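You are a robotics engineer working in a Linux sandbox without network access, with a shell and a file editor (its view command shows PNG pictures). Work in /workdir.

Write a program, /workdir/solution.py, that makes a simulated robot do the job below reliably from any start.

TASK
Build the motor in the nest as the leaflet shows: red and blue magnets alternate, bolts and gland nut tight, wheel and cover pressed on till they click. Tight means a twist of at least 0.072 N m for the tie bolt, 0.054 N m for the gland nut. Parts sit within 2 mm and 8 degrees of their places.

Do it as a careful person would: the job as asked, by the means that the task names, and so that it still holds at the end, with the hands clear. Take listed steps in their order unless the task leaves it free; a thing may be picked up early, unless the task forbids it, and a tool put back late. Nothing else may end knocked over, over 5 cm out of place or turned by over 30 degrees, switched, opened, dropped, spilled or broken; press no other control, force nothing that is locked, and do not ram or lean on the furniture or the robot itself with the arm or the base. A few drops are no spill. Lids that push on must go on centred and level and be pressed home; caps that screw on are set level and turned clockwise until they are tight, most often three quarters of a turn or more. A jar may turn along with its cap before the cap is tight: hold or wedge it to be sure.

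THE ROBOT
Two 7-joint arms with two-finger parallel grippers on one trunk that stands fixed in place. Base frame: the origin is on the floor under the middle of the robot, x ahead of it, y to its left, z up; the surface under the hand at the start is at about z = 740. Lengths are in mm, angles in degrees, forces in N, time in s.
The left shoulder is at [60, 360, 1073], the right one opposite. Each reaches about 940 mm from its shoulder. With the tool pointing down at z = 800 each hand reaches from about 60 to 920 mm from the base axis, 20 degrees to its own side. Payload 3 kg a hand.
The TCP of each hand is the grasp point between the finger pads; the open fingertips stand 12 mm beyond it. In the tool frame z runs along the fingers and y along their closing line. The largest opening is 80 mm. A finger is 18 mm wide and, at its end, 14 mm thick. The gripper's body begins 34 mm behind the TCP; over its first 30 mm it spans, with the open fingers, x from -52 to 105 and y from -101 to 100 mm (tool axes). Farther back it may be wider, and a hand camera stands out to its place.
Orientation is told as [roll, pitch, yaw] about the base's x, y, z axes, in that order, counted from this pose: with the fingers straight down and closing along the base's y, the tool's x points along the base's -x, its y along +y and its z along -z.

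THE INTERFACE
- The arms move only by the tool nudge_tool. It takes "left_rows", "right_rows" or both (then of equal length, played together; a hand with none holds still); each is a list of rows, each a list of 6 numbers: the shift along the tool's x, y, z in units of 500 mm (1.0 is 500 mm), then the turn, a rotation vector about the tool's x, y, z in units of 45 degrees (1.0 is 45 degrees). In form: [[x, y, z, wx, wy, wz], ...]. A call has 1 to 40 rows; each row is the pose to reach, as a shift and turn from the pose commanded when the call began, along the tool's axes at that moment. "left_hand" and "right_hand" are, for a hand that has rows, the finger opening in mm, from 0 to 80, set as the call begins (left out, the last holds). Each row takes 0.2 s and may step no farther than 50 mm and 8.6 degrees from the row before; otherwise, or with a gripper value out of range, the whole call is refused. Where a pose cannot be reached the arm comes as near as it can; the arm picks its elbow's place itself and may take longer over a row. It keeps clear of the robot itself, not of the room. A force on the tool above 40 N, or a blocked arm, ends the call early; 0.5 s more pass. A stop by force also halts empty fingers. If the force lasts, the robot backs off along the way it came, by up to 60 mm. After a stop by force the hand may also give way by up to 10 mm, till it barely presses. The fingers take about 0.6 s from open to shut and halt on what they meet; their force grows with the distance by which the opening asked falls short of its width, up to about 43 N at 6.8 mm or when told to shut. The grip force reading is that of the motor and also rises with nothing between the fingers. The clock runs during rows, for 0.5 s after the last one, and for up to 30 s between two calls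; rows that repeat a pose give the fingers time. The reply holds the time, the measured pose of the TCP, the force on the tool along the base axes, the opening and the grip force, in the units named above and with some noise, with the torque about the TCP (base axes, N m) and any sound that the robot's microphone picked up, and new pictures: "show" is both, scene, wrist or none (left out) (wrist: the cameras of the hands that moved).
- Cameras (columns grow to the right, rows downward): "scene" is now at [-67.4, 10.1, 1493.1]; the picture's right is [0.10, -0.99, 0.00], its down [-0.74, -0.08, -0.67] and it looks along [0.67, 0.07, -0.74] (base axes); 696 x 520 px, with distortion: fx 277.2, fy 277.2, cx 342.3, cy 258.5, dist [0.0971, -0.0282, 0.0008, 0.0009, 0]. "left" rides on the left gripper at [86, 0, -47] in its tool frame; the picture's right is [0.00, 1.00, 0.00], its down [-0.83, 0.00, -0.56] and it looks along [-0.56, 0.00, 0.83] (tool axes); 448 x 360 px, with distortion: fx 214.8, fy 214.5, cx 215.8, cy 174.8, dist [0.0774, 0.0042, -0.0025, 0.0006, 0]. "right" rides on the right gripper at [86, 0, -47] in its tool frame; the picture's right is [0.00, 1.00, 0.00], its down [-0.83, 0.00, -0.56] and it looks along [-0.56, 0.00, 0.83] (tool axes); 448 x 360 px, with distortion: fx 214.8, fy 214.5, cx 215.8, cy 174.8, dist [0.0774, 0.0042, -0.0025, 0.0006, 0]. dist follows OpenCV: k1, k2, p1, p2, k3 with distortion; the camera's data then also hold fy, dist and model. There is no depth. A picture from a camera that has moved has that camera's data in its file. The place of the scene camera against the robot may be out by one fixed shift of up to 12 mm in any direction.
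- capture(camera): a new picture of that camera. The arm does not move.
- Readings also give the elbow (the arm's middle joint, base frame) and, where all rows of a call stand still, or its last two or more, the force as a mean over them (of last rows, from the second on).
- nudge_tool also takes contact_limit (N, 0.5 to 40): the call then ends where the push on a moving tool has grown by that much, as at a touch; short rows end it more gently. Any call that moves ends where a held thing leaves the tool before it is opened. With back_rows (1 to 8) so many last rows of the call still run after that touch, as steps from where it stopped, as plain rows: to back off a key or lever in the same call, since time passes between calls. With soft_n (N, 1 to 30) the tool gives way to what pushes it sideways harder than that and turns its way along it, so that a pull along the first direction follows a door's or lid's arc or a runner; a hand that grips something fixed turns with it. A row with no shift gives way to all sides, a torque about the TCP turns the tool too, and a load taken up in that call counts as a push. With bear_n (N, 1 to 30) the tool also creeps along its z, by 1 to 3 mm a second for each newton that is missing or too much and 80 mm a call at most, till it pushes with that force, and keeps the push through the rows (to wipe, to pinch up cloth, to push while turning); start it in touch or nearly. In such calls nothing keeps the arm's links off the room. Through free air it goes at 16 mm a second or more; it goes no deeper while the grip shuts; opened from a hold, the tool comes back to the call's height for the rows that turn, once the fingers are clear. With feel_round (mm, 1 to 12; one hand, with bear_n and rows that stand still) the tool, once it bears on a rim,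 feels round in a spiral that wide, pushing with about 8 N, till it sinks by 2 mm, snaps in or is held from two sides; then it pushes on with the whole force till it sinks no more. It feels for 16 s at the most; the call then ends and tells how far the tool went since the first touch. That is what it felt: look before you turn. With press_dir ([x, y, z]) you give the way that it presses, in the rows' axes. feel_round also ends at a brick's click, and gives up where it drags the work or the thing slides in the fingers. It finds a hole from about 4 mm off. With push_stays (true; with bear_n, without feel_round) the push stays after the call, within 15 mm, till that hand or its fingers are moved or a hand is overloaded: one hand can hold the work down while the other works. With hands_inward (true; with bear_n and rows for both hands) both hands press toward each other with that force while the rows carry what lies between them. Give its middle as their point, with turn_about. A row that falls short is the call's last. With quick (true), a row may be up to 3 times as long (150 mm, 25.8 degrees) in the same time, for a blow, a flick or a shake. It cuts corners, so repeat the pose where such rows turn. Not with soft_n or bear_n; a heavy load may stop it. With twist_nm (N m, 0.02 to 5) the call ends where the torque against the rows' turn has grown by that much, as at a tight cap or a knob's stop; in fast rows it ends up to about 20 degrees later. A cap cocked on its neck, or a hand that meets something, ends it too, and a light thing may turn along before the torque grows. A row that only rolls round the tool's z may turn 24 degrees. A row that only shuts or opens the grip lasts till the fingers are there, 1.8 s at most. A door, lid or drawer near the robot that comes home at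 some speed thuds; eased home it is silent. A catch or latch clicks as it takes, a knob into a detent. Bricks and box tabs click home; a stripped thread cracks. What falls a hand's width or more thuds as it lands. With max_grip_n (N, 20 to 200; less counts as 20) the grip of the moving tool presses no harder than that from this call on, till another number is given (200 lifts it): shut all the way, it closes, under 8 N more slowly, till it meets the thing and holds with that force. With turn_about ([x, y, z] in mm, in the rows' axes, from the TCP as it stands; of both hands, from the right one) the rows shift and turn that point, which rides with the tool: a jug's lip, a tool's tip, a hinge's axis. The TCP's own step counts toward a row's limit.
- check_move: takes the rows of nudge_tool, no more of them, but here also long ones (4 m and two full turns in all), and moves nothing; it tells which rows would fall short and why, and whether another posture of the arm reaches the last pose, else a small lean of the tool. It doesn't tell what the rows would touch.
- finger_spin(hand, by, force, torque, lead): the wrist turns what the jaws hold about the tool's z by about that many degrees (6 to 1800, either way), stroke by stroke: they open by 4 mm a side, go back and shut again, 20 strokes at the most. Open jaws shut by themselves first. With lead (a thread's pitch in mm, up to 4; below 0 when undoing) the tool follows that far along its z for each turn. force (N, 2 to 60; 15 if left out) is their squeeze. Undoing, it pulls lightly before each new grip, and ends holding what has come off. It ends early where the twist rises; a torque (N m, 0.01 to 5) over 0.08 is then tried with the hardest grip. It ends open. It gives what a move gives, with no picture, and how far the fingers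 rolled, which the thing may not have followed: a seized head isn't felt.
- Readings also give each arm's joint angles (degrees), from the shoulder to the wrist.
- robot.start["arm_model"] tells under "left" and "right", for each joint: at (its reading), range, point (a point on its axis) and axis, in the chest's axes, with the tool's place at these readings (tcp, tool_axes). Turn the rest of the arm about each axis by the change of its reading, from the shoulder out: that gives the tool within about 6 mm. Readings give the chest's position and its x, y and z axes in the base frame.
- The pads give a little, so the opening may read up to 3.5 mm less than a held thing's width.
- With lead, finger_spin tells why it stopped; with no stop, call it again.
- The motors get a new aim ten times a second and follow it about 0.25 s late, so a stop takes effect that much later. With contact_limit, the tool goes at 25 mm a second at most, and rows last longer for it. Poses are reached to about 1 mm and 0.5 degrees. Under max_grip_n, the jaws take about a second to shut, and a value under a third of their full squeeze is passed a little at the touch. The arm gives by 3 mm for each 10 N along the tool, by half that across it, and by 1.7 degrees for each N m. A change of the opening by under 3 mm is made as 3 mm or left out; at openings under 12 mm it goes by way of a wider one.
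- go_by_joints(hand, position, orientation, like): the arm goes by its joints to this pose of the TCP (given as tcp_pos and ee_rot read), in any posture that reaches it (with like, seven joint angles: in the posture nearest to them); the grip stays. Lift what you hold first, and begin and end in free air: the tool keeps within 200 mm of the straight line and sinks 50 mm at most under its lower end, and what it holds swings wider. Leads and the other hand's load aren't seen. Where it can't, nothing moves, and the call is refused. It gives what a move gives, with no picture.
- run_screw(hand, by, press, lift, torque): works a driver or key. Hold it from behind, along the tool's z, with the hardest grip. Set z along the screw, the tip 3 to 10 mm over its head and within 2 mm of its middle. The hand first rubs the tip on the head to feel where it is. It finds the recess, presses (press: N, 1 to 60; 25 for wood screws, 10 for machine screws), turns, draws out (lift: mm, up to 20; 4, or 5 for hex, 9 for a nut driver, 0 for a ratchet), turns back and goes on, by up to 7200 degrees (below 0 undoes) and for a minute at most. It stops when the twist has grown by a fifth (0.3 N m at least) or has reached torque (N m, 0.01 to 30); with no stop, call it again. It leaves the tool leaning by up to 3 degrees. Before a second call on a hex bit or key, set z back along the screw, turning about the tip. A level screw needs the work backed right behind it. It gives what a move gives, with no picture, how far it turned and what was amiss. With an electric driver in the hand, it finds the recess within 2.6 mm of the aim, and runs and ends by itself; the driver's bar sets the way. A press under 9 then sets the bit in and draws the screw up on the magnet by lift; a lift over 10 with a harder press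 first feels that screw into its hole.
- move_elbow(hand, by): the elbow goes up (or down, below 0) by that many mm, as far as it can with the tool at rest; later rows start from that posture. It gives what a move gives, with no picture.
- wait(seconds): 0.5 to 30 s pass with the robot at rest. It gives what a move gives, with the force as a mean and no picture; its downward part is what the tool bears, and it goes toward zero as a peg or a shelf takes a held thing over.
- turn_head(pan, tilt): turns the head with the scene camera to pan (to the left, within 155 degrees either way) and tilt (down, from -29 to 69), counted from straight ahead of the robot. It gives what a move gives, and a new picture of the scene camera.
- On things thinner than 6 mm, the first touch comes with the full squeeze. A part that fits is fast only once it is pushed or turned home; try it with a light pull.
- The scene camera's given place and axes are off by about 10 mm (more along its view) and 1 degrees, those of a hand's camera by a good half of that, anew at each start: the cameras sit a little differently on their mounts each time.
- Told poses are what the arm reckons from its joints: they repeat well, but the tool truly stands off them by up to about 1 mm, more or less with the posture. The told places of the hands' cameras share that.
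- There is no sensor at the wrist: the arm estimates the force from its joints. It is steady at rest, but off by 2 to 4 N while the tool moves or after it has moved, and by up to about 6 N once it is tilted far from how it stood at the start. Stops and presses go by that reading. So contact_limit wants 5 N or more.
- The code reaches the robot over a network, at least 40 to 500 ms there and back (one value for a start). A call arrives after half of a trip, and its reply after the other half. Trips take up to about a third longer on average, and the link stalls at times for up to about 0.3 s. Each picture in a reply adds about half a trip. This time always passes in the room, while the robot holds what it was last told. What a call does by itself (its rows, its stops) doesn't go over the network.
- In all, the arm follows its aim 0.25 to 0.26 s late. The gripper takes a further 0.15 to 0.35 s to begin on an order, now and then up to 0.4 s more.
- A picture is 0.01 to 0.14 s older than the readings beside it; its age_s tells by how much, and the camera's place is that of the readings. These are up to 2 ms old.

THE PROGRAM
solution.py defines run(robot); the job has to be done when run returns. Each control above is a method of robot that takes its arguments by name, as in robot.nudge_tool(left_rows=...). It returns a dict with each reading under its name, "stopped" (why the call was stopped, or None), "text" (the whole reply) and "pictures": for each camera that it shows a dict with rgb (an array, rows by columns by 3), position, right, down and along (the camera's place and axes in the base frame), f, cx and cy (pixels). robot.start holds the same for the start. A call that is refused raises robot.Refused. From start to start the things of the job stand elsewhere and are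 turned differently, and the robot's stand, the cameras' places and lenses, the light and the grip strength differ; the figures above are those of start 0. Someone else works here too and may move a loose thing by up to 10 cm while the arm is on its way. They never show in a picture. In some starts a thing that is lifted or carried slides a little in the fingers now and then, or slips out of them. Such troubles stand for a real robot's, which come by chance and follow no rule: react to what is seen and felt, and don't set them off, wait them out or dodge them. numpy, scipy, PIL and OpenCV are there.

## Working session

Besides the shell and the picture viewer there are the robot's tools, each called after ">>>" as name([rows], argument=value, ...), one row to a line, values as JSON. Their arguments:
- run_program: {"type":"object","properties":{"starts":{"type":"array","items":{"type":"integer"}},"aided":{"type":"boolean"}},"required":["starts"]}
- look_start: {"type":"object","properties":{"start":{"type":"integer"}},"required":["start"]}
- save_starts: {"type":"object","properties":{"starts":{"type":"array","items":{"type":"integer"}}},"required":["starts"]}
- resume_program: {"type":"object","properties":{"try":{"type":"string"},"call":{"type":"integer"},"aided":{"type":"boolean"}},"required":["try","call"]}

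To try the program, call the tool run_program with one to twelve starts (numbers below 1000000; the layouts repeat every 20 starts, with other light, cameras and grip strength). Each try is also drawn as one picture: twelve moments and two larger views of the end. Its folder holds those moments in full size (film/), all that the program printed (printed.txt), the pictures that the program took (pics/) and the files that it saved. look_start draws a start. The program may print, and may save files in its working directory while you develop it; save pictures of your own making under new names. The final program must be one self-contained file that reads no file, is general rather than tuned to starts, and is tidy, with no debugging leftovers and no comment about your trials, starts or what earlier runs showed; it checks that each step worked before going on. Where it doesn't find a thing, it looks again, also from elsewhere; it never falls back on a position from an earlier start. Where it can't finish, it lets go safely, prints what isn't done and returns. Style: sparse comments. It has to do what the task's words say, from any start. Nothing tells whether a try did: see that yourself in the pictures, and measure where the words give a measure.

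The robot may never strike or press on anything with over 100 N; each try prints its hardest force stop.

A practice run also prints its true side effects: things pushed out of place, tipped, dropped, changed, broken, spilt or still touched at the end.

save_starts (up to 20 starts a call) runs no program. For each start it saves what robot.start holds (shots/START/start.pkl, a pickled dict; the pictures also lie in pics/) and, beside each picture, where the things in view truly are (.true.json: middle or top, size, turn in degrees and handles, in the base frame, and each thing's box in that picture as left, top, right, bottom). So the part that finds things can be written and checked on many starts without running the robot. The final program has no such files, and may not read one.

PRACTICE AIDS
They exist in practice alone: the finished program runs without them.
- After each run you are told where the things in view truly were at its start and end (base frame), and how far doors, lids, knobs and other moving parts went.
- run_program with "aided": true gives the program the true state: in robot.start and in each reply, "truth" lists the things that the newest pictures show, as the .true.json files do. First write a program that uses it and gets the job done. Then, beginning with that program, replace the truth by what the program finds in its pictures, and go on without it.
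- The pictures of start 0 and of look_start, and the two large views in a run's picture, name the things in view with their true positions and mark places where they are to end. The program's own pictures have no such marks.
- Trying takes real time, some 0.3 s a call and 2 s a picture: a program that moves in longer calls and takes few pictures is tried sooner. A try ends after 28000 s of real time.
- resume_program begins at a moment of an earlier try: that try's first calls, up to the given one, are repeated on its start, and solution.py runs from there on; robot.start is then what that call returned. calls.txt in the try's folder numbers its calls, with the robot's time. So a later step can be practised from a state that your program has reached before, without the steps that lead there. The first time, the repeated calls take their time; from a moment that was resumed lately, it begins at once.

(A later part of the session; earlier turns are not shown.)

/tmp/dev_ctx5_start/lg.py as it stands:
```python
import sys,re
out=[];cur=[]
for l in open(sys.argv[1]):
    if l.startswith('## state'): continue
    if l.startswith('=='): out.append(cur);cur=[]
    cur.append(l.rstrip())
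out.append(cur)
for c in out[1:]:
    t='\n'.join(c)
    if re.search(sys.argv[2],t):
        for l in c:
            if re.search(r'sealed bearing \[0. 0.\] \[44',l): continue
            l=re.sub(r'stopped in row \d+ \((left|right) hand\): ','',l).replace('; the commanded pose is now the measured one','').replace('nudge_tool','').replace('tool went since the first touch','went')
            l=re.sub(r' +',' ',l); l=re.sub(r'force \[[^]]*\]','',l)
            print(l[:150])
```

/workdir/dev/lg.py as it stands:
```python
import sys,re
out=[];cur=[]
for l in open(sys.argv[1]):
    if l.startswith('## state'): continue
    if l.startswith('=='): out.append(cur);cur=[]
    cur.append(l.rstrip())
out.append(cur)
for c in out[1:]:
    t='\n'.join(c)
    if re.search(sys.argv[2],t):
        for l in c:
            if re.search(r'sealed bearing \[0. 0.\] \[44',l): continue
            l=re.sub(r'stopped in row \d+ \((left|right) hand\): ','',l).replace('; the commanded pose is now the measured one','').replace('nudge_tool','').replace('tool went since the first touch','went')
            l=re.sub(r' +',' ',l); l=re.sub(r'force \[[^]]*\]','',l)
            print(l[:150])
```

>>> run_program(starts=[300,301,304,305,310,312,313,314,315,317,318,319], aided=true)

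```text
start 300: the program ran to its end; ended at 1235 s after 363 calls; force stops 0; side effects: none; picture: runs/033_start300/film.png
truly, at the start (base frame, mm): front flange middle [596.0, 248.0, 747.0], turned -81.0 degrees; wound stator middle [731.0, 636.0, 766.0], turned -71.0 degrees; rear shield middle [785.0, 540.0, 752.0], turned 77.0 degrees; slotted rotor middle [476.0, 78.0, 797.0], turned -7.0 degrees; sealed bearing middle [700.0, 361.0, 761.0], turned -90.0 degrees; sealed bearing middle [700.0, 419.0, 761.0], turned -90.0 degrees; balance ring middle [700.0, 477.0, 761.0], turned -90.0 degrees; preload washer middle [700.0, 535.0, 758.0], turned -90.0 degrees; red magnet middle [570.0, 34.0, 759.0], turned -90.0 degrees; blue magnet middle [570.0, -38.0, 759.0], turned -90.0 degrees; red magnet middle [570.0, -2.0, 759.0], turned -90.0 degrees; blue magnet middle [570.0, -74.0, 759.0], turned -90.0 degrees; hall board middle [585.0, -160.0, 761.0], turned -90.0 degrees; tie bolt middle [725.0, 59.0, 779.0], turned -90.0 degrees; tie bolt middle [725.0, 23.0, 779.0], turned -90.0 degrees; tie bolt middle [725.0, -13.0, 779.0], turned -90.0 degrees
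truly, at the end (base frame, mm): front flange middle [620.0, 150.0, 784.0], turned -90.0 degrees; wound stator middle [617.0, 150.0, 814.0], turned -90.0 degrees; rear shield middle [620.0, 150.0, 849.0], turned 91.0 degrees; tie bolt middle [643.0, 173.0, 819.0], turned 51.0 degrees; tie bolt middle [596.0, 173.0, 819.0], turned 105.0 degrees; tie bolt middle [597.0, 126.0, 819.0], turned -156.0 degrees; encoder cover middle [620.0, 150.0, 866.0], turned -156.0 degrees; gland nut middle [620.0, 150.0, 885.0], turned 43.0 degrees; cross screwdriver middle [720.0, -244.0, 841.0], turned -90.0 degrees
truly, parts that move: way bar (green end pushed in: it drives in; red: o slides from -5 (shut) to 5 (open) mm: 5 at the start, 5 to 5 on the way, 5 at the end
the motor is built t=1235

start 301: the program ran to its end; ended at 1592 s after 436 calls; force stops 0; side effects: none; picture: runs/033_start301/film.png
truly, at the start (base frame, mm): front flange middle [503.0, -61.0, 747.0], turned -89.0 degrees; wound stator middle [666.0, 546.0, 766.0], turned 24.0 degrees; rear shield middle [635.0, 359.0, 752.0], turned 159.0 degrees; slotted rotor middle [659.0, 242.0, 797.0], turned -158.0 degrees; sealed bearing middle [750.0, 311.0, 761.0], turned -90.0 degrees; sealed bearing middle [750.0, 369.0, 761.0], turned -90.0 degrees; balance ring middle [750.0, 427.0, 761.0], turned -90.0 degrees; preload washer middle [750.0, 485.0, 758.0], turned -90.0 degrees; red magnet middle [620.0, -16.0, 759.0], turned -90.0 degrees; blue magnet middle [620.0, -88.0, 759.0], turned -90.0 degrees; red magnet middle [620.0, -52.0, 759.0], turned -90.0 degrees; blue magnet middle [620.0, -124.0, 759.0], turned -90.0 degrees; hall board middle [635.0, -210.0, 761.0],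 turned -90.0 degrees; tie bolt middle [775.0, 9.0, 779.0], turned -90.0 degrees; tie bolt middle [775.0, -27.0, 779.0], turned -90.0 degrees; tie bolt middle [775.0, -63.0, 779.0], turned -90.0 degrees
truly, at the end (base frame, mm): front flange middle [670.0, 100.0, 784.0], turned -91.0 degrees; wound stator middle [667.0, 100.0, 814.0], turned -91.0 degrees; rear shield middle [669.0, 100.0, 849.0], turned 180.0 degrees; tie bolt middle [694.0, 123.0, 819.0], turned 64.0 degrees; tie bolt middle [647.0, 124.0, 819.0], turned 49.0 degrees; tie bolt middle [646.0, 77.0, 819.0], turned 138.0 degrees; tie bolt middle [693.0, 76.0, 819.0], turned 123.0 degrees; encoder cover middle [669.0, 100.0, 866.0], turned 104.0 degrees; gland nut middle [669.0, 100.0, 885.0], turned 71.0 degrees
the motor is built t=1592

start 304: the program ran to its end; ended at 1485 s after 408 calls; force stops 1, the hardest at 40 N; side effects: none; picture: runs/033_start304/film.png
truly, at the start (base frame, mm): front flange middle [514.0, 90.0, 747.0], turned -45.0 degrees; wound stator middle [621.0, -22.0, 766.0], turned -8.0 degrees; rear shield middle [905.0, 293.0, 752.0], turned 80.0 degrees; slotted rotor middle [582.0, 313.0, 797.0], turned -66.0 degrees; sealed bearing middle [800.0, 161.0, 761.0], turned -90.0 degrees; sealed bearing middle [800.0, 219.0, 761.0], turned -90.0 degrees; balance ring middle [800.0, 277.0, 761.0], turned -90.0 degrees; preload washer middle [800.0, 335.0, 758.0], turned -90.0 degrees; red magnet middle [670.0, -166.0, 759.0], turned -90.0 degrees; blue magnet middle [670.0, -238.0, 759.0], turned -90.0 degrees; red magnet middle [670.0, -202.0, 759.0], turned -90.0 degrees; blue magnet middle [670.0, -274.0, 759.0], turned -90.0 degrees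; hall board middle [685.0, -360.0, 761.0], turned -90.0 degrees; tie bolt middle [825.0, -141.0, 779.0], turned -90.0 degrees; tie bolt middle [825.0, -177.0, 779.0], turned -90.0 degrees; tie bolt middle [825.0, -213.0, 779.0], turned -90.0 degrees
truly, at the end (base frame, mm): front flange middle [720.0, -50.0, 784.0], turned -90.0 degrees; wound stator middle [718.0, -50.0, 814.0], turned -90.0 degrees; rear shield middle [720.0, -50.0, 849.0], turned 90.0 degrees; tie bolt middle [744.0, -27.0, 819.0], turned 168.0 degrees; tie bolt middle [697.0, -27.0, 819.0], turned 111.0 degrees; tie bolt middle [697.0, -74.0, 819.0], turned 147.0 degrees; encoder wheel middle [720.0, -50.0, 864.0], turned 12.0 degrees; encoder cover middle [720.0, -50.0, 866.0], turned 116.0 degrees; gland nut middle [720.0, -50.0, 885.0], turned -102.0 degrees
truly, parts that move: way bar (green end pushed in: it drives in; red: o slides from -5 (shut) to 5 (open) mm: 5 at the start, 5 to 5 on the way, 5 at the end; electric cross screwdriver shaft turns from 0 (shut) to 360 (open) degrees: 0 at the start, -6476 to 0 on the way, -6476 at the end
solution.py:122: RuntimeWarning: invalid value encountered in divide
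  self.n = np.c_[self.d[:, 1], -self.d[:, 0]] / np.linalg.norm(self.d, axis=1)[:, None]
the motor is built t=1485

start 305: the program ran to its end; ended at 1425 s after 409 calls; force stops 0; side effects: none; picture: runs/033_start305/film.png
truly, at the start (base frame, mm): front flange middle [793.0, 25.0, 747.0], turned -1.0 degrees; wound stator middle [638.0, 310.0, 766.0], turned 174.0 degrees; rear shield middle [871.0, 302.0, 752.0], turned 138.0 degrees; slotted rotor middle [692.0, 395.0, 797.0], turned -175.0 degrees; sealed bearing middle [750.0, 211.0, 761.0], turned -90.0 degrees; sealed bearing middle [750.0, 269.0, 761.0], turned -90.0 degrees; balance ring middle [750.0, 327.0, 761.0], turned -90.0 degrees; preload washer middle [750.0, 385.0, 758.0], turned -90.0 degrees; red magnet middle [620.0, -116.0, 759.0], turned -90.0 degrees; blue magnet middle [620.0, -188.0, 759.0], turned -90.0 degrees; red magnet middle [620.0, -152.0, 759.0], turned -90.0 degrees; blue magnet middle [620.0, -224.0, 759.0], turned -90.0 degrees; hall board middle [635.0, -310.0, 761.0], turned -90.0 degrees; tie bolt middle [775.0, -91.0, 779.0], turned -90.0 degrees; tie bolt middle [775.0, -127.0, 779.0], turned -90.0 degrees; tie bolt middle [775.0, -163.0, 779.0], turned -90.0 degrees
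truly, at the end (base frame, mm): front flange middle [670.0, 0.0, 784.0], turned 90.0 degrees; wound stator middle [667.0, 0.0, 814.0], turned -90.0 degrees; rear shield middle [671.0, 0.0, 849.0], turned 180.0 degrees; tie bolt middle [694.0, 23.0, 819.0], turned 55.0 degrees; tie bolt middle [647.0, 23.0, 819.0], turned 99.0 degrees; tie bolt middle [647.0, -24.0, 819.0], turned 140.0 degrees; tie bolt middle [694.0, -24.0, 819.0], turned 127.0 degrees; encoder wheel middle [670.0, 0.0, 864.0], turned 104.0 degrees; encoder cover middle [671.0, 0.0, 866.0], turned 82.0 degrees; gland nut middle [671.0, 0.0, 885.0], turned 111.0 degrees
truly, parts that move: way bar (green end pushed in: it drives in; red: o slides from -5 (shut) to 5 (open) mm: 5 at the start, 5 to 5 on the way, 5 at the end; electric cross screwdriver shaft turns from 0 (shut) to 360 (open) degrees: 0 at the start, -6661 to 0 on the way, -6661 at the end
the motor is built t=1425

start 310: the program ran to its end; ended at 1549 s after 453 calls; force stops 0; side effects: none; picture: runs/033_start310/film.png
truly, at the start (base frame, mm): front flange middle [641.0, 560.0, 747.0], turned 171.0 degrees; wound stator middle [880.0, 458.0, 766.0], turned 60.0 degrees; rear shield middle [852.0, 563.0, 752.0], turned -166.0 degrees; slotted rotor middle [830.0, 76.0, 797.0], turned -34.0 degrees; sealed bearing middle [750.0, 311.0, 761.0], turned -90.0 degrees; sealed bearing middle [750.0, 369.0, 761.0], turned -90.0 degrees; balance ring middle [750.0, 427.0, 761.0], turned -90.0 degrees; preload washer middle [750.0, 485.0, 758.0], turned -90.0 degrees; red magnet middle [620.0, -16.0, 759.0], turned -90.0 degrees; blue magnet middle [620.0, -88.0, 759.0], turned -90.0 degrees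; red magnet middle [620.0, -52.0, 759.0], turned -90.0 degrees; blue magnet middle [620.0, -124.0, 759.0], turned -90.0 degrees; hall board middle [635.0, -210.0, 761.0], turned -90.0 degrees; tie bolt middle [775.0, 9.0, 779.0], turned -90.0 degrees; tie bolt middle [775.0, -27.0, 779.0], turned -90.0 degrees; tie bolt middle [775.0, -63.0, 779.0], turned -90.0 degrees
truly, at the end (base frame, mm): front flange middle [670.0, 100.0, 784.0], turned -180.0 degrees; wound stator middle [668.0, 100.0, 814.0], turned -90.0 degrees; rear shield middle [670.0, 100.0, 849.0], turned -180.0 degrees; tie bolt middle [693.0, 123.0, 819.0], turned -117.0 degrees; tie bolt middle [646.0, 123.0, 819.0], turned 73.0 degrees; tie bolt middle [646.0, 76.0, 819.0], turned 141.0 degrees; tie bolt middle [693.0, 76.0, 819.0], turned 131.0 degrees; encoder cover middle [670.0, 100.0, 866.0], turned -2.0 degrees; gland nut middle [670.0, 100.0, 885.0], turned 155.0 degrees
truly, parts that move: way bar (green end pushed in: it drives in; red: o slides from -5 (shut) to 5 (open) mm: 5 at the start, 5 to 5 on the way, 5 at the end; electric cross screwdriver shaft turns from 0 (shut) to 360 (open) degrees: 0 at the start, 0 to 0 on the way, 0 at the end
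the motor is built t=1549

start 312: the program ran to its end; ended at 2049 s after 600 calls; force stops 1, the hardest at 40 N; side effects: none; picture: runs/033_start312/film.png
truly, at the start (base frame, mm): front flange middle [606.0, 318.0, 747.0], turned -53.0 degrees; wound stator middle [489.0, 80.0, 766.0], turned 163.0 degrees; rear shield middle [494.0, 512.0, 752.0], turned 138.0 degrees; slotted rotor middle [522.0, 272.0, 797.0], turned 104.0 degrees; sealed bearing middle [700.0, 311.0, 761.0], turned -90.0 degrees; sealed bearing middle [700.0, 369.0, 761.0], turned -90.0 degrees; balance ring middle [700.0, 427.0, 761.0], turned -90.0 degrees; preload washer middle [700.0, 485.0, 758.0], turned -90.0 degrees; red magnet middle [570.0, -16.0, 759.0], turned -90.0 degrees; blue magnet middle [570.0, -88.0, 759.0], turned -90.0 degrees; red magnet middle [570.0, -52.0, 759.0], turned -90.0 degrees; blue magnet middle [570.0, -124.0, 759.0], turned -90.0 degrees; hall board middle [585.0, -210.0, 761.0], turned -90.0 degrees; tie bolt middle [725.0, 9.0, 779.0], turned -90.0 degrees; tie bolt middle [725.0, -27.0, 779.0], turned -90.0 degrees; tie bolt middle [725.0, -63.0, 779.0], turned -90.0 degrees
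truly, at the end (base frame, mm): front flange middle [360.0, -316.0, 770.0], turned 19.0 degrees; wound stator middle [349.0, -288.0, 770.0], turned -68.0 degrees; rear shield middle [339.0, -255.0, 770.0], turned 102.0 degrees; slotted rotor middle [352.0, -291.0, 769.0], turned -162.0 degrees; hall board middle [334.0, -242.0, 769.0], turned -78.0 degrees; tie bolt middle [371.0, -275.0, 747.0], turned -160.0 degrees; tie bolt middle [327.0, -291.0, 794.0], turned -161.0 degrees; tie bolt middle [371.0, -275.0, 794.0], turned -161.0 degrees; encoder wheel middle [334.0, -240.0, 770.0], turned -161.0 degrees; encoder cover middle [513.0, 250.0, 756.0], turned 124.0 degrees; gland nut middle [719.0, 121.0, 748.0], turned 77.0 degrees; cross screwdriver middle [720.0, -294.0, 841.0], turned -90.0 degrees; electric cross screwdriver middle [720.0, -206.0, 899.0], turned -90.0 degrees
truly, parts that move: way bar (green end pushed in: it drives in; red: o slides from -5 (shut) to 5 (open) mm: 5 at the start, 5 to 5 on the way, 5 at the end; electric cross screwdriver shaft turns from 0 (shut) to 360 (open) degrees: -6652.1 at the start, -6652.1 to -6652.1 on the way, -6652.1 at the end
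ERR RuntimeError('dev time limit')

start 313: the program ran to its end; ended at 1425 s after 393 calls; force stops 0; side effects: none; picture: runs/033_start313/film.png
truly, at the start (base frame, mm): front flange middle [522.0, 256.0, 747.0], turned 145.0 degrees; wound stator middle [797.0, 451.0, 766.0], turned -37.0 degrees; rear shield middle [582.0, 368.0, 752.0], turned -123.0 degrees; slotted rotor middle [477.0, 159.0, 797.0], turned -33.0 degrees; sealed bearing middle [700.0, 311.0, 761.0], turned -90.0 degrees; sealed bearing middle [700.0, 369.0, 761.0], turned -90.0 degrees; balance ring middle [700.0, 427.0, 761.0], turned -90.0 degrees; preload washer middle [700.0, 485.0, 758.0], turned -90.0 degrees; red magnet middle [570.0, -16.0, 759.0], turned -90.0 degrees; blue magnet middle [570.0, -88.0, 759.0], turned -90.0 degrees; red magnet middle [570.0, -52.0, 759.0], turned -90.0 degrees; blue magnet middle [570.0, -124.0, 759.0], turned -90.0 degrees; hall board middle [585.0, -210.0, 761.0], turned -90.0 degrees; tie bolt middle [725.0, 9.0, 779.0], turned -90.0 degrees; tie bolt middle [725.0, -27.0, 779.0], turned -90.0 degrees; tie bolt middle [725.0, -63.0, 779.0], turned -90.0 degrees
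truly, at the end (base frame, mm): front flange middle [620.0, 100.0, 784.0], turned 179.0 degrees; wound stator middle [618.0, 100.0, 814.0], turned -91.0 degrees; rear shield middle [620.0, 100.0, 849.0], turned -91.0 degrees; tie bolt middle [644.0, 123.0, 819.0], turned -124.0 degrees; tie bolt middle [597.0, 124.0, 819.0], turned 98.0 degrees; tie bolt middle [596.0, 77.0, 819.0], turned 147.0 degrees; tie bolt middle [643.0, 76.0, 819.0], turned -64.0 degrees; encoder cover middle [620.0, 100.0, 866.0], turned -128.0 degrees; gland nut middle [620.0, 100.0, 885.0], turned 46.0 degrees; cross screwdriver middle [720.0, -294.0, 841.0], turned -90.0 degrees; electric cross screwdriver middle [723.0, -206.0, 899.0], turned -90.0 degrees
truly, parts that move: way bar (green end pushed in: it drives in; red: o slides from -5 (shut) to 5 (open) mm: 5 at the start, 5 to 5 on the way, 5 at the end
the motor is built t=1424

start 314: the program ran to its end; ended at 1310 s after 360 calls; force stops 0; side effects: none; picture: runs/033_start314/film.png
truly, at the start (base frame, mm): front flange middle [508.0, 1.0, 747.0], turned -64.0 degrees; wound stator middle [778.0, 342.0, 766.0], turned 19.0 degrees; rear shield middle [410.0, -9.0, 752.0], turned 140.0 degrees; slotted rotor middle [432.0, 333.0, 797.0], turned 156.0 degrees; sealed bearing middle [700.0, 211.0, 761.0], turned -90.0 degrees; sealed bearing middle [700.0, 269.0, 761.0], turned -90.0 degrees; balance ring middle [700.0, 327.0, 761.0], turned -88.0 degrees; preload washer middle [700.0, 385.0, 758.0], turned -90.0 degrees; red magnet middle [570.0, -116.0, 759.0], turned -90.0 degrees; blue magnet middle [570.0, -188.0, 759.0], turned -90.0 degrees; red magnet middle [570.0, -152.0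, 759.0], turned -90.0 degrees; blue magnet middle [570.0, -224.0, 759.0], turned -90.0 degrees; hall board middle [585.0, -310.0, 761.0], turned -90.0 degrees; tie bolt middle [725.0, -91.0, 779.0], turned -90.0 degrees; tie bolt middle [725.0, -127.0, 779.0], turned -90.0 degrees; tie bolt middle [725.0, -163.0, 779.0], turned -90.0 degrees
truly, at the end (base frame, mm): front flange middle [620.0, 0.0, 784.0], turned -90.0 degrees; wound stator middle [618.0, 0.0, 814.0], turned -90.0 degrees; rear shield middle [620.0, -1.0, 849.0], turned 90.0 degrees; tie bolt middle [643.0, 23.0, 819.0], turned 61.0 degrees; tie bolt middle [596.0, 23.0, 819.0], turned 103.0 degrees; tie bolt middle [596.0, -24.0, 819.0], turned 152.0 degrees; tie bolt middle [643.0, -24.0, 819.0], turned 119.0 degrees; encoder wheel middle [620.0, -1.0, 864.0], turned 6.0 degrees; encoder cover middle [620.0, -1.0, 866.0], turned 123.0 degrees; gland nut middle [620.0, -1.0, 885.0], turned 60.0 degrees; electric cross screwdriver middle [720.0, -309.0, 899.0], turned -90.0 degrees; cross screwdriver middle [720.0, -394.0, 841.0], turned -90.0 degrees; way bar (green end pushed in: it drives in; red: o middle [715.0, -309.0, 848.0], slid to 5.0 (shut -5.0, open 5.0)
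truly, parts that move: way bar (green end pushed in: it drives in; red: o slides from -5 (shut) to 5 (open) mm: 5 at the start, 5 to 5 on the way, 5 at the end; electric cross screwdriver shaft turns from 0 (shut) to 360 (open) degrees: -6578.6 at the start, -6578.6 to -6578.6 on the way, -6578.6 at the end
the motor is built t=1310

start 315: the program ran to its end; ended at 1294 s after 384 calls; force stops 2, the hardest at 40 N; side effects: none; picture: runs/033_start315/film.png
truly, at the start (base frame, mm): front flange middle [640.0, -159.0, 747.0], turned 136.0 degrees; wound stator middle [775.0, 341.0, 766.0], turned 104.0 degrees; rear shield middle [627.0, 240.0, 752.0], turned -179.0 degrees; slotted rotor middle [623.0, 463.0, 797.0], turned -156.0 degrees; sealed bearing middle [700.0, 211.0, 761.0], turned -90.0 degrees; sealed bearing middle [700.0, 269.0, 761.0], turned -90.0 degrees; balance ring middle [700.0, 327.0, 761.0], turned -90.0 degrees; preload washer middle [700.0, 385.0, 758.0], turned -90.0 degrees; red magnet middle [570.0, -116.0, 759.0], turned -90.0 degrees; blue magnet middle [570.0, -188.0, 759.0], turned -90.0 degrees; red magnet middle [570.0, -152.0, 759.0], turned -90.0 degrees; blue magnet middle [570.0, -224.0, 759.0], turned -90.0 degrees; hall board middle [585.0, -310.0, 761.0], turned -90.0 degrees; tie bolt middle [725.0, -91.0, 779.0], turned -90.0 degrees; tie bolt middle [725.0, -127.0, 779.0], turned -90.0 degrees; tie bolt middle [725.0, -163.0, 779.0], turned -90.0 degrees
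truly, at the end (base frame, mm): front flange middle [620.0, 0.0, 784.0], turned 180.0 degrees; wound stator middle [618.0, 0.0, 814.0], turned -90.0 degrees; rear shield middle [620.0, 0.0, 849.0], turned -180.0 degrees; slotted rotor middle [620.0, 0.0, 809.0], turned -180.0 degrees; preload washer middle [620.0, 0.0, 846.0], turned -124.0 degrees; hall board middle [620.0, 0.0, 858.0], turned -89.0 degrees; tie bolt middle [644.0, 23.0, 819.0], turned 68.0 degrees; tie bolt middle [597.0, 24.0, 819.0], turned 113.0 degrees; tie bolt middle [597.0, -23.0, 819.0], turned 154.0 degrees; tie bolt middle [644.0, -24.0, 819.0], turned 123.0 degrees; encoder wheel middle [620.0, 0.0, 864.0], turned 117.0 degrees; encoder cover middle [620.0, 0.0, 866.0], turned -78.0 degrees; gland nut middle [620.0, 0.0, 885.0], turned -155.0 degrees; electric cross screwdriver middle [719.0, -309.0, 899.0], turned -90.0 degrees; cross screwdriver middle [720.0, -394.0, 841.0], turned -90.0 degrees; way bar (green end pushed in: it drives in; red: o middle [714.0, -309.0, 848.0], slid to 5.0 (shut -5.0, open 5.0)
truly, parts that move: way bar (green end pushed in: it drives in; red: o slides from -5 (shut) to 5 (open) mm: 5 at the start, 5 to 5 on the way, 5 at the end
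the motor is built t=1294

start 317: the program ran to its end; ended at 1243 s after 375 calls; force stops 0; side effects: none; picture: runs/033_start317/film.png
truly, at the start (base frame, mm): front flange middle [599.0, 475.0, 747.0], turned 33.0 degrees; wound stator middle [578.0, 301.0, 766.0], turned -71.0 degrees; rear shield middle [519.0, 179.0, 752.0], turned 71.0 degrees; slotted rotor middle [765.0, 254.0, 797.0], turned -22.0 degrees; sealed bearing middle [700.0, 361.0, 761.0], turned -90.0 degrees; sealed bearing middle [700.0, 419.0, 761.0], turned -90.0 degrees; balance ring middle [700.0, 477.0, 761.0], turned -90.0 degrees; preload washer middle [700.0, 535.0, 758.0], turned -90.0 degrees; red magnet middle [570.0, 34.0, 759.0], turned -90.0 degrees; blue magnet middle [570.0, -38.0, 759.0], turned -90.0 degrees; red magnet middle [570.0, -2.0, 759.0], turned -90.0 degrees; blue magnet middle [570.0, -74.0, 759.0], turned -90.0 degrees; hall board middle [585.0, -160.0, 761.0], turned -90.0 degrees; tie bolt middle [725.0, 59.0, 779.0], turned -90.0 degrees; tie bolt middle [725.0, 23.0, 779.0], turned -90.0 degrees; tie bolt middle [725.0, -13.0, 779.0], turned -90.0 degrees
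truly, at the end (base frame, mm): front flange middle [620.0, 150.0, 784.0], turned 1.0 degrees; wound stator middle [618.0, 150.0, 814.0], turned -89.0 degrees; rear shield middle [620.0, 150.0, 849.0], turned 91.0 degrees; tie bolt middle [643.0, 174.0, 819.0], turned -108.0 degrees; tie bolt middle [596.0, 173.0, 819.0], turned 105.0 degrees; tie bolt middle [597.0, 126.0, 819.0], turned -166.0 degrees; encoder cover middle [620.0, 150.0, 866.0], turned -48.0 degrees; gland nut middle [620.0, 150.0, 885.0], turned 48.0 degrees; cross screwdriver middle [720.0, -244.0, 841.0], turned -90.0 degrees
truly, parts that move: way bar (green end pushed in: it drives in; red: o slides from -5 (shut) to 5 (open) mm: 5 at the start, 5 to 5 on the way, 5 at the end; electric cross screwdriver shaft turns from 0 (shut) to 360 (open) degrees: -6389.3 at the start, -6389.3 to -6389.3 on the way, -6389.3 at the end
the motor is built t=1242

start 318: the program ran to its end; ended at 1382 s after 402 calls; force stops 1, the hardest at 40 N; side effects: none; picture: runs/033_start318/film.png
truly, at the start (base frame, mm): front flange middle [567.0, 583.0, 747.0], turned -62.0 degrees; wound stator middle [472.0, 69.0, 766.0], turned 175.0 degrees; rear shield middle [748.0, 504.0, 752.0], turned -163.0 degrees; slotted rotor middle [666.0, 193.0, 801.0], turned 47.0 degrees; sealed bearing middle [650.0, 311.0, 761.0], turned -90.0 degrees; sealed bearing middle [650.0, 369.0, 761.0], turned -90.0 degrees; balance ring middle [650.0, 427.0, 761.0], turned -90.0 degrees; preload washer middle [650.0, 485.0, 758.0], turned -90.0 degrees; red magnet middle [520.0, -16.0, 759.0], turned -90.0 degrees; blue magnet middle [520.0, -88.0, 759.0], turned -90.0 degrees; red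 magnet middle [520.0, -52.0, 759.0], turned -90.0 degrees; blue magnet middle [520.0, -124.0, 759.0], turned -90.0 degrees; hall board middle [535.0, -210.0, 761.0], turned -90.0 degrees; tie bolt middle [675.0, 9.0, 779.0], turned -90.0 degrees; tie bolt middle [675.0, -27.0, 779.0], turned -90.0 degrees; tie bolt middle [675.0, -63.0, 779.0], turned -90.0 degrees
truly, at the end (base frame, mm): front flange middle [570.0, 100.0, 784.0], turned -90.0 degrees; wound stator middle [568.0, 101.0, 814.0], turned -91.0 degrees; rear shield middle [570.0, 100.0, 849.0], turned 179.0 degrees; tie bolt middle [594.0, 123.0, 819.0], turned 80.0 degrees; tie bolt middle [547.0, 124.0, 819.0], turned 100.0 degrees; tie bolt middle [547.0, 76.0, 819.0], turned 147.0 degrees; tie bolt middle [594.0, 76.0, 819.0], turned 143.0 degrees; encoder wheel middle [570.0, 100.0, 864.0], turned 49.0 degrees; encoder cover middle [570.0, 100.0, 866.0], turned -179.0 degrees; gland nut middle [570.0, 100.0, 885.0], turned 141.0 degrees; cross screwdriver middle [670.0, -294.0, 841.0], turned -90.0 degrees; electric cross screwdriver middle [672.0, -206.0, 899.0], turned -90.0 degrees; way bar (green end pushed in: it drives in; red: o middle [666.0, -207.0, 849.0], slid to 5.0 (shut -5.0, open 5.0)
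truly, parts that move: electric cross screwdriver shaft turns from 0 (shut) to 360 (open) degrees: 0 at the start, -6570.5 to 0 on the way, -6570.5 at the end; way bar (green end pushed in: it drives in; red: o slides from -5 (shut) to 5 (open) mm: 5 at the start, 5 to 5 on the way, 5 at the end
solution.py:122: RuntimeWarning: invalid value encountered in divide
  self.n = np.c_[self.d[:, 1], -self.d[:, 0]] / np.linalg.norm(self.d, axis=1)[:, None]
the motor is built t=1382

start 319: the program ran to its end; ended at 1255 s after 362 calls; force stops 0; side effects: none; picture: runs/033_start319/film.png
truly, at the start (base frame, mm): front flange middle [848.0, 358.0, 747.0], turned 18.0 degrees; wound stator middle [444.0, -18.0, 766.0], turned 124.0 degrees; rear shield middle [767.0, 179.0, 752.0], turned -5.0 degrees; slotted rotor middle [726.0, 14.0, 797.0], turned 109.0 degrees; sealed bearing middle [700.0, 211.0, 761.0], turned -90.0 degrees; sealed bearing middle [700.0, 269.0, 761.0], turned -90.0 degrees; balance ring middle [700.0, 327.0, 761.0], turned -90.0 degrees; preload washer middle [700.0, 385.0, 758.0], turned -90.0 degrees; red magnet middle [570.0, -116.0, 759.0], turned -90.0 degrees; blue magnet middle [570.0, -188.0, 759.0], turned -90.0 degrees; red magnet middle [570.0, -152.0, 759.0], turned -90.0 degrees; blue magnet middle [570.0, -224.0, 759.0], turned -90.0 degrees; hall board middle [585.0, -310.0, 761.0], turned -90.0 degrees; tie bolt middle [725.0, -91.0, 779.0], turned -90.0 degrees; tie bolt middle [725.0, -127.0, 779.0], turned -90.0 degrees; tie bolt middle [725.0, -163.0, 779.0], turned -90.0 degrees
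truly, at the end (base frame, mm): front flange middle [620.0, 0.0, 784.0], turned 0.0 degrees; wound stator middle [618.0, -1.0, 814.0], turned -90.0 degrees; rear shield middle [620.0, 0.0, 849.0], turned 0.0 degrees; tie bolt middle [644.0, 23.0, 819.0], turned 50.0 degrees; tie bolt middle [597.0, 23.0, 819.0], turned 97.0 degrees; tie bolt middle [596.0, -24.0, 819.0], turned 152.0 degrees; tie bolt middle [643.0, -24.0, 819.0], turned 136.0 degrees; encoder cover middle [620.0, 0.0, 866.0], turned 96.0 degrees; gland nut middle [620.0, 0.0, 885.0], turned 28.0 degrees; electric cross screwdriver middle [718.0, -307.0, 899.0], turned -90.0 degrees; cross screwdriver middle [720.0, -394.0, 841.0], turned -90.0 degrees; way bar (green end pushed in: it drives in; red: o middle [714.0, -307.0, 848.0], slid to 5.0 (shut -5.0, open 5.0)
truly, parts that move: way bar (green end pushed in: it drives in; red: o slides from -5 (shut) to 5 (open) mm: 5 at the start, 5 to 5 on the way, 5 at the end; electric cross screwdriver shaft turns from 0 (shut) to 360 (open) degrees: -6651.8 at the start, -6651.8 to -6651.8 on the way, -6651.8 at the end
the motor is built t=1255
```

```bash
cd /workdir/dev; python3 lg.py ../runs/033_start312/log.txt 'wheel' | head -90
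```

```text
== g t=0
calibrated left [-0.95 3.11 -0.43 -0.36 0.1 -0.54] bias [ 0.1 -0.25 -0.02] (619.8,99.8,740.0 y0.0 t0.0)
calibrated right [ 4. 2.4 -12.78 0.01 0.25 0.16] bias [ 0.03 -0.02 0.91] (619.8,99.8,740.0 y0.0 t0.0)
 found flange (-14.0,217.9,0.3 y36.5 t0.2) [array([-14., 218., 7.])]
 found rotor (-97.7,171.6,0.2 y14.4 t0.1) [array([-98., 172., 57.])]
 found stator (-132.2,-21.9,0.1 y-106.8 t0.2) [array([-131., -20., 26.])]
 found shield (-125.9,411.7,0.3 y48.1 t0.1) [array([-126., 412., 12.])]
 found wheel (7.0,-377.9,0.1 y-0.0 t0.1) [array([ 7., -378., 5.])]
 found cover (-138.2,76.7,0.1 y0.0 t0.3) [array([-139., 76., 16.])]
 found gland nut (98.4,21.6,-0.1 y-0.0 t0.1) [array([99., 21., 8.])]
== click_on wheel t=1344
 confirm v407 True 0.76 [-0.03 0.21 -0.05 0.11 0. 0. ] (7.0,-377.7,0.0 y-0.0 t0.2) TRUE[7, -378, 5] z0..10 y126 t0
 confirm v409 True 0.65 [ 0.03 -0.18 -0.06 0.14 -0.17 -0.01] (7.0,-377.9,-0.0 y-0.0 t0.4) TRUE[7, -378, 5] z0..10 y126 t0
 confirm v409 True 0.69 [-0.01 -0.03 -0.05 0.14 -0.2 -0.01] (7.0,-377.7,-0.0 y-0.0 t0.4) TRUE[7, -378, 5] z0..10 y126 t0
 gripped right (0.1,-0.0,13.1 y-0.0 t179.8) lean 1 cost 9 gap 22.9 j [ 12. 36. -4. 120. 7. 23. 3.]
 in hand v413 0.62 0 [-0.02 0.01 -0.37 0.06 -0.3 0. ] load (-0.1,-0.4,135.8 y0.3 t0.3) TRUE[0, -1, 141] z136..147 y127 t1
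 lowered to 1.2 (0.0,0.1,120.2 y0.3 t0.4) 
 sunk [-0.2 0.3 1.2]
 [421 ] heard: snap
 pressed -7.0
 [426 ] heard: thud
 inspect v427 False 0.12 [-0.14 -0.65 -0.32 0.06 0.07 0. ] | rival 0.13 (3.8,2.8,134.9 y0.4 t11.1) | base (-0.9,-1.0,12.1 y0.4 t0.2)
the wheel has not clicked home
 confirm v434 False 0.14 [-0.05 -0.26 -0.07 0.01 0.02 0. ] (-3.8,0.5,118.9 y0.4 t0.2)
 recognise v437 4242 0.07 (-108.1,146.8,12.0 y80.3 t89.9)
 recognise v445 4242 0.08 (-104.7,153.1,12.0 y-121.2 t90.1)
 recognise v470 18525 0.08 (-260.0,-469.4,12.0 y-4.1 t90.2) TRUE[-260, -479, 112] z107..118 y134 t0
 recognise v475 4179 0.08 (-106.9,145.4,12.0 y81.5 t89.9)
 recognise v487 9215 0.13 (-280.2,-416.9,12.0 y-58.2 t90.1)
 recognise v493 25 0.21 (-52.5,6.0,17.6 y4.5 t90.1)
 recognise v501 4244 0.08 (-97.4,152.9,-0.0 y-0.0 t0.0)
 recognise v522 15710 0.06 (-272.4,-385.6,12.0 y18.8 t89.9)
 recognise v527 4135 0.07 (-97.2,151.8,-0.0 y-0.0 t0.1)
 recognise v531 44 0.2 (-52.7,1.6,17.6 y-3.5 t90.1)
 recognise v539 4231 0.08 (-115.3,143.4,0.0 y-0.0 t0.0)
 recognise v547 4237 0.08 (-107.8,153.3,12.0 y-125.9 t89.9)
the wheel was not found
 confirm v555 False 0.15 [ 0.16 0.09 0.21 -0.04 0.04 0. ] (-3.6,0.8,119.2 y0.4 t0.2)
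 recognise v558 4227 0.07 (-107.3,145.6,12.0 y93.8 t90.1)
 recognise v566 4270 0.08 (-105.3,144.7,12.0 y104.5 t90.0)
 recognise v586 15775 0.06 (-271.7,-386.6,12.0 y25.0 t89.9)
 recognise v591 4151 0.07 (-108.4,153.4,12.0 y-125.5 t89.9)
 recognise v595 44 0.18 (-42.9,6.4,17.6 y-178.4 t90.0)
Traceback (most recent call last):
 File "solution.py", line 2130, in run
 try: main(setup(robot))
 ~~~~^^^^^^^^^^^^^^
 File "solution.py", line 2126, in main
 while steps and job.persist(*steps[0][:2]): steps.pop(0)
 ~~~~~~~~~~~^^^^^^^^^^^^^^^
 File "solution.py", line 2111, in persist
 r = _persist(job, step, *a, **k)
 File "solution.py", line 1973, in persist
 step(*arguments)
 ~~~~^^^^^^^^^^^^
 File "solution.py", line 1900, in click_on
 arm = self.bring(part)
 File "solution.py", line 1876, in bring
 if not self.in_place(part):
 ~~~~~~~~~~~~~^^^^^^
 File "solution.py", line 1867, in in_place
 self.find(part)
 ~~~~~~~~~^^^^^^
 File "solution.py", line 2054, in g
 r = f(self, *a, **k); hook(self, r, *a, **k); return r
 File "solution.py", line 1300, in find
 if not self.identify([part], clouds[:5], views, False):
 ~~~~~~~~~~~~~^^^^^^^^^^^^^^^^^^^^^^^^^^^^^^^^^^
 File "solution.py", line 1209, in identify
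 close, cloud = (self.look_round(np.r_[cloud.mean(0)[:2], TABLE + 15], 200, 2), cloud) if upright else self.examine(cloud)
 ~~~~~~~~~~~~^^^^^^^
 File "solution.py", line 1197, in examine
 views = self.look_round(centre, 150, 3)
 File "solution.py", line 1158, in look_round
 return [self.look(arm, self.viewpoint(arm, point, facing + arm.sign * turn, height, 22, *without), 80)
 ~~~~~~~~~^^^^^^^^^^^^^^^^^^^^^^^^^^^^^^^^^^^^^^^^^^^^^^^^^^^^^^^^^^^^^^^^^^^^^^^^^^^^^^^^^^^^^
 File "solution.py", line 982, in look
 self.travel(arm, T, gap, rest=3, show=True)
 ~~~~~~~~~~~^^^^^^^^^^^^^^^^^^^^^^^^^^^^^^^^
 File "solution.py", line 950, in travel
 stopped = arm.play(rows, gap=gap, **options)
 File "solution.py", line 795, in play
 stopped = self.read(self.robot.(**options))["stopped"]
 ~~~~~~~~~~~~~~~~~~~~~^^^^^^^^^^^
 File "solution.py", line 2017, in g
 if s.t > s.limit: raise RuntimeError('dev time limit')
 ^^^^^^^^^^^^^^^^^^^^^^^^^^^^^^^^^^^^
RuntimeError: dev time limit
```

```bash
cd /workdir/runs; for d in 033_*; do echo "--- $d"; grep -nE "^(the |no |there |[a-z]+ )|40 N|overload|fell short|MISSED|SLID|FOUND|ASIDE|HANDED" $d/log.txt | grep -v "^[0-9]*:calibrated" | cut -c1-210 | head -14; done
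```

```text
--- 033_start300
247:   ASIDE (-70.8,-380.1,-1.2 y0.1 t0.4)
256:the right arm was stopped on its way (fell short)
--- 033_start301
292:the right arm was stopped on its way (fell short)
--- 033_start304
30:   [99 ] row 1 (left): the force on the tool passed its limit at 40 N (the readings are from after the stop)
125:the stator is not where it was
127:   FOUND stator (-99.5,-32.7,-0.0 y76.1 t0.4) TRUE[-100, -36, 26] z0..52 y-14 t0
165:   ASIDE (-29.9,240.1,-1.3 y119.6 t0.3)
260:the right arm was stopped on its way (fell short)
268:   in hand v381 0.48 SLID [ 0.02  0.48  0.12 -0.69  2.04 -0.04] load (1.9,-0.5,139.4 y-0.9 t7.0) TRUE[1, 0, 155] z138..171 y-140 t1
--- 033_start305
43:the front bearing slipped out of the left hand
45:   FOUND front bearing (80.2,209.6,15.8 y0.0 t0.1) TRUE[81, 211, 21] z17..25 y-93 t0
156:the rear bearing slipped out of the left hand
159:   FOUND rear bearing (66.3,228.0,7.4 y-0.2 t0.1) TRUE[66, 229, 12] z8..16 y-110 t0
294:the right arm was stopped on its way (fell short)
302:   in hand v401 0.63 SLID [-0.05 -0.1  -0.65  0.   -0.39  0.  ] load (0.4,0.3,150.1 y60.2 t0.8) TRUE[1, 0, 158] z150..166 y105 t0
--- 033_start310
162:the shield slipped out of the left hand
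166:   FOUND shield (122.5,286.0,4.6 y24.7 t10.1) TRUE[124, 287, 16] z-3..35 y-155 t10
285:the right arm was stopped on its way (fell short)
294:the cover slipped out of the right hand
296:   FOUND cover (-17.5,-438.8,0.3 y0.0 t0.2) TRUE[-18, -438, 16] z0..32 y-31 t0
--- 033_start312
20:   [69 ] row 3 (left): the force on the tool passed its limit at 40 N (the readings are from after the stop)
81:   in hand v141 0.68 SLID [ 0.04  0.    0.07 -0.07  0.33  0.02] load (10.6,-0.4,96.4 y85.4 t27.2) TRUE[12, -1, 114] z100..129 y-5 t0
86:   MISSED [ 1.9 -2.2 32.6]
93:   MISSED [ 0.4  3.1 32.1]
104:the magnet 3 does not sit in its place
108:   FOUND magnet 3 (108.6,4.3,3.6 y29.3 t89.9) TRUE[116, -8, 2] z0..4 y29 t90
115:   HANDED False
116:   ASIDE (-63.0,146.5,1.5 y60.2 t87.6)
123:   HANDED (-219.7,-107.0,68.0 y0.1 t47.3)
139:the magnet 4 slipped out of the right hand
141:   FOUND magnet 4 (-40.0,-164.3,16.0 y161.2 t0.1) TRUE[-40, -165, 31] z16..45 y-109 t0
308:the wheel has not clicked home
322:the wheel was not found
--- 033_start313
18:the flange slipped out of the left hand
20:   FOUND flange (-99.3,159.7,0.2 y50.6 t0.2) TRUE[-98, 160, 7] z0..13 y141 t0
134:   in hand v211 0.73 SLID [ 0.56  0.05 -0.95  0.04  0.1   0.01] load (-1.5,0.6,132.1 y-0.3 t0.2) TRUE[-3, 1, 158] z132..184 y-90 t0
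145:   in hand v223 0.71 SLID [-0.04  0.04 -0.45 -0.17 -0.12  0.  ] load (0.5,-0.6,137.9 y-24.1 t0.4) TRUE[1, -1, 142] z138..146 y-114 t1
--- 033_start314
--- 033_start315
45:   [101 ] row 1 (left): the force on the tool passed its limit at 40 N (the readings are from after the stop)
122:   [177 ] row 1 (left): the force on the tool passed its limit at 40 N (the readings are from after the stop)
272:   ASIDE (-149.3,-79.7,0.8 y9.9 t0.2)
289:   ASIDE (-150.1,-79.3,-1.1 y9.9 t0.2)
--- 033_start317
239:the wheel is not where it was
241:   FOUND wheel (-110.5,-184.5,0.1 y0.0 t0.1) TRUE[-110, -185, 5] z0..11 y-120 t0
252:the left arm was stopped on its way (fell short)
--- 033_start318
30:   [111 ] row 7 (left): the force on the tool passed its limit at 40 N (the readings are from after the stop)
162:   MISSED [ 1.9  1.3 33.6]
163:   in hand v263 0.62 SLID [-0.05 -0.01 -0.39 -0.19 -0.39 -0.17] load (0.9,0.5,129.8 y1.1 t0.6) TRUE[0, 0, 141] z129..153 y-179 t1
--- 033_start319
119:   in hand v176 0.68 SLID [-0.18  0.1  -0.13 -0.29  0.24  0.08] load (0.2,0.1,129.9 y-0.3 t0.3) TRUE[-2, -1, 157] z130..183 y-90 t0
150:the shield is not where it was
152:   FOUND shield (199.2,151.9,0.4 y81.5 t0.1) TRUE[199, 152, 12] z0..23 y-9 t0
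260:the left arm was stopped on its way (fell short)
```

```bash
cd /workdir/runs; sed -n '414,428p' 033_start312/calls.txt | cut -c1-260; for a in "304 99" "312 69" "315 101" "315 177" "318 111"; do set -- $a; echo "--- $a"; grep -B4 -A3 "\[$2 \]" 033_start$1/log.txt | cut -c1-200; sed -n "$(($2-2)),$(($2+1))p" 033_start$1/calls.txt | cut -c1-200; done
```

```text
414 1371.0 s nudge_tool
415 1372.5 s nudge_tool
416 1374.8 s nudge_tool
417 1377.4 s nudge_tool
418 1378.6 s nudge_tool
419 1380.2 s nudge_tool
420 1382.4 s nudge_tool
421 1384.3 s nudge_tool
422 1385.3 s nudge_tool
423 1387.9 s nudge_tool
424 1388.7 s nudge_tool
425 1392.1 s go_by_joints
426 1397.9 s nudge_tool
427 1402.2 s nudge_tool
428 1405.0 s nudge_tool
--- 304 99
   gripped left (0.2,-0.1,14.5 y-15.0 t179.9) lean 0 cost 3 gap 24.8 j [18. 64. -5. 63.  6. 54. -2.]
   in hand v96 0.74 0 [-0.07  0.51 -0.23 -0.22 -0.36  0.  ] load (-0.4,0.3,59.7 y-15.0 t0.4) TRUE[0, 0, 65] z61..69 y-105 t0
   lowered to 0.6 (-0.3,0.4,49.5 y-15.0 t0.2) force [0.4 0.2 1.6]
   sunk [-0.3  0.4  5.5]
   [99 ] row 1 (left): the force on the tool passed its limit at 40 N (the readings are from after the stop)
   [103 ] row 8 (left): touch
   pressed 0.6
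   inspect v107 True 0.81 [ 0.81 -0.48 -0.77 -0.23 -0.17  0.  ] | rival 0.81 (1.0,-0.7,43.2 y-15.0 t1.9) TRUE[1, 0, 48] z44..52 y-106 t0 | base None
97 372.6 s nudge_tool
98 373.9 s nudge_tool
99 375.0 s nudge_tool
100 376.6 s nudge_tool
--- 312 69
   gripped left (0.0,0.0,14.0 y180.0 t180.0) lean 0 cost 11 gap 59.6 j [ -13.   35.   15.  124.  -23.   23. -123.]
   in hand v66 0.64 0 [-0.24  0.13 -0.15 -0.75 -0.22 -0.34] load (-0.2,-0.4,52.7 y89.7 t0.1) TRUE[0, -1, 60] z52..67 y0 t1
   [68 ] row 2 (left): touch
   lowered to 2.9 (-0.1,-0.2,41.6 y90.2 t0.1) force [ 1.1  0.8 -1. ]
   [69 ] row 3 (left): the force on the tool passed its limit at 40 N (the readings are from after the stop)
   sunk [-0.2 -0.   1.2]
   inspect v73 True 0.72 [-0.02  0.03  1.04  0.1   0.33  0.31] | rival 0.77 (-0.1,0.1,38.1 y90.3 t0.4) TRUE[0, 0, 44] z37..51 y0 t0 | base None
## state 73 t=248 ok
67 237.2 s nudge_tool
68 238.3 s nudge_tool
69 239.4 s nudge_tool
70 241.3 s nudge_tool
--- 315 101
   gripped left (0.4,-0.1,14.6 y-15.0 t179.9) lean 1 cost 2 gap 24.1 j [ 23.  45. -10. 100.  13.  36. -10.]
   in hand v98 0.68 0 [-0.04  0.21 -0.1  -0.03 -0.75  0.  ] load (-0.3,0.5,59.6 y-14.9 t0.1) TRUE[0, 1, 64] z60..68 y-105 t0
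   lowered to 0.5 (0.7,-0.5,49.1 y-14.9 t0.1) force [ 0.6 -0.5  2.9]
   sunk [ 0.7 -0.6  5.1]
   [101 ] row 1 (left): the force on the tool passed its limit at 40 N (the readings are from after the stop)
   [105 ] row 8 (left): touch
   pressed 0.6
   inspect v109 True 0.82 [ 0.61 -0.48 -0.16 -0.06 -0.22 -0.01] | rival 0.83 (0.7,-0.6,43.8 y-15.0 t0.9) TRUE[1, 1, 48] z44..52 y-105 t0 | base None
99 326.3 s nudge_tool
100 327.4 s nudge_tool
101 328.5 s nudge_tool
102 330.0 s nudge_tool
--- 315 177
== fit balance ring t=519
   confirm v173 True 0.64 [ 0.03 -0.06  0.02 -0.09 -0.1  -0.  ] (80.0,326.9,17.0 y-0.0 t0.1) TRUE[80, 328, 21] z17..25 y-90 t0
   confirm v174 True 0.59 [ 0.44  0.32  0.04  0.07 -0.13  0.01] (80.5,327.3,17.1 y0.0 t0.2) TRUE[80, 328, 21] z17..25 y-90 t0
   confirm v174 True 0.62 [ 0.    0.23  0.45 -0.14 -0.13 -0.01] (80.0,327.2,17.5 y-0.0 t0.3) TRUE[80, 328, 21] z17..25 y-90 t0
   [177 ] row 1 (left): the force on the tool passed its limit at 40 N (the readings are from after the stop)
   gripped left (0.0,0.0,16.0 y-0.0 t179.8) lean 0 cost 8 gap 15.7 j [ 17.  43. -14. 104.  18.  34.  -8.]
   in hand v178 0.65 0 [-0.02  0.14 -0.08 -0.11 -0.5   0.  ] load (-0.0,0.7,136.3 y-29.8 t0.0) TRUE[0, 2, 140] z136..144 y-119 t0
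   [180 ] row 4 (left): touch
175 537.0 s nudge_tool
176 538.5 s nudge_tool
177 539.5 s nudge_tool
178 545.1 s nudge_tool
--- 318 111
   gripped left (-0.3,0.2,14.3 y-30.0 t179.8) lean 0 cost 2 gap 24.6 j [  8.  36.  -3. 116.   4.  27. -28.]
   in hand v105 0.65 0 [-0.06  0.03  0.21  0.13 -0.79 -0.  ] load (-0.0,-0.1,59.7 y0.0 t0.2) TRUE[0, -1, 64] z60..68 y-90 t0
   lowered to 0.0 (0.3,-0.4,49.1 y0.0 t0.1) force [-3.  -1.5  2.3]
   sunk [ 0.3 -0.4  5.1]
   [111 ] row 7 (left): the force on the tool passed its limit at 40 N (the readings are from after the stop)
   pressed 0.5
   inspect v115 True 0.86 [ 0.28 -0.04 -0.14 -0.26 -0.4  -0.  ] | rival 0.86 (0.4,-0.1,43.9 y-0.0 t1.2) TRUE[0, -1, 48] z44..52 y-90 t0 | base None
## state 115 t=392 ok
109 378.7 s nudge_tool
110 380.3 s nudge_tool
111 382.2 s nudge_tool
112 384.1 s nudge_tool
```

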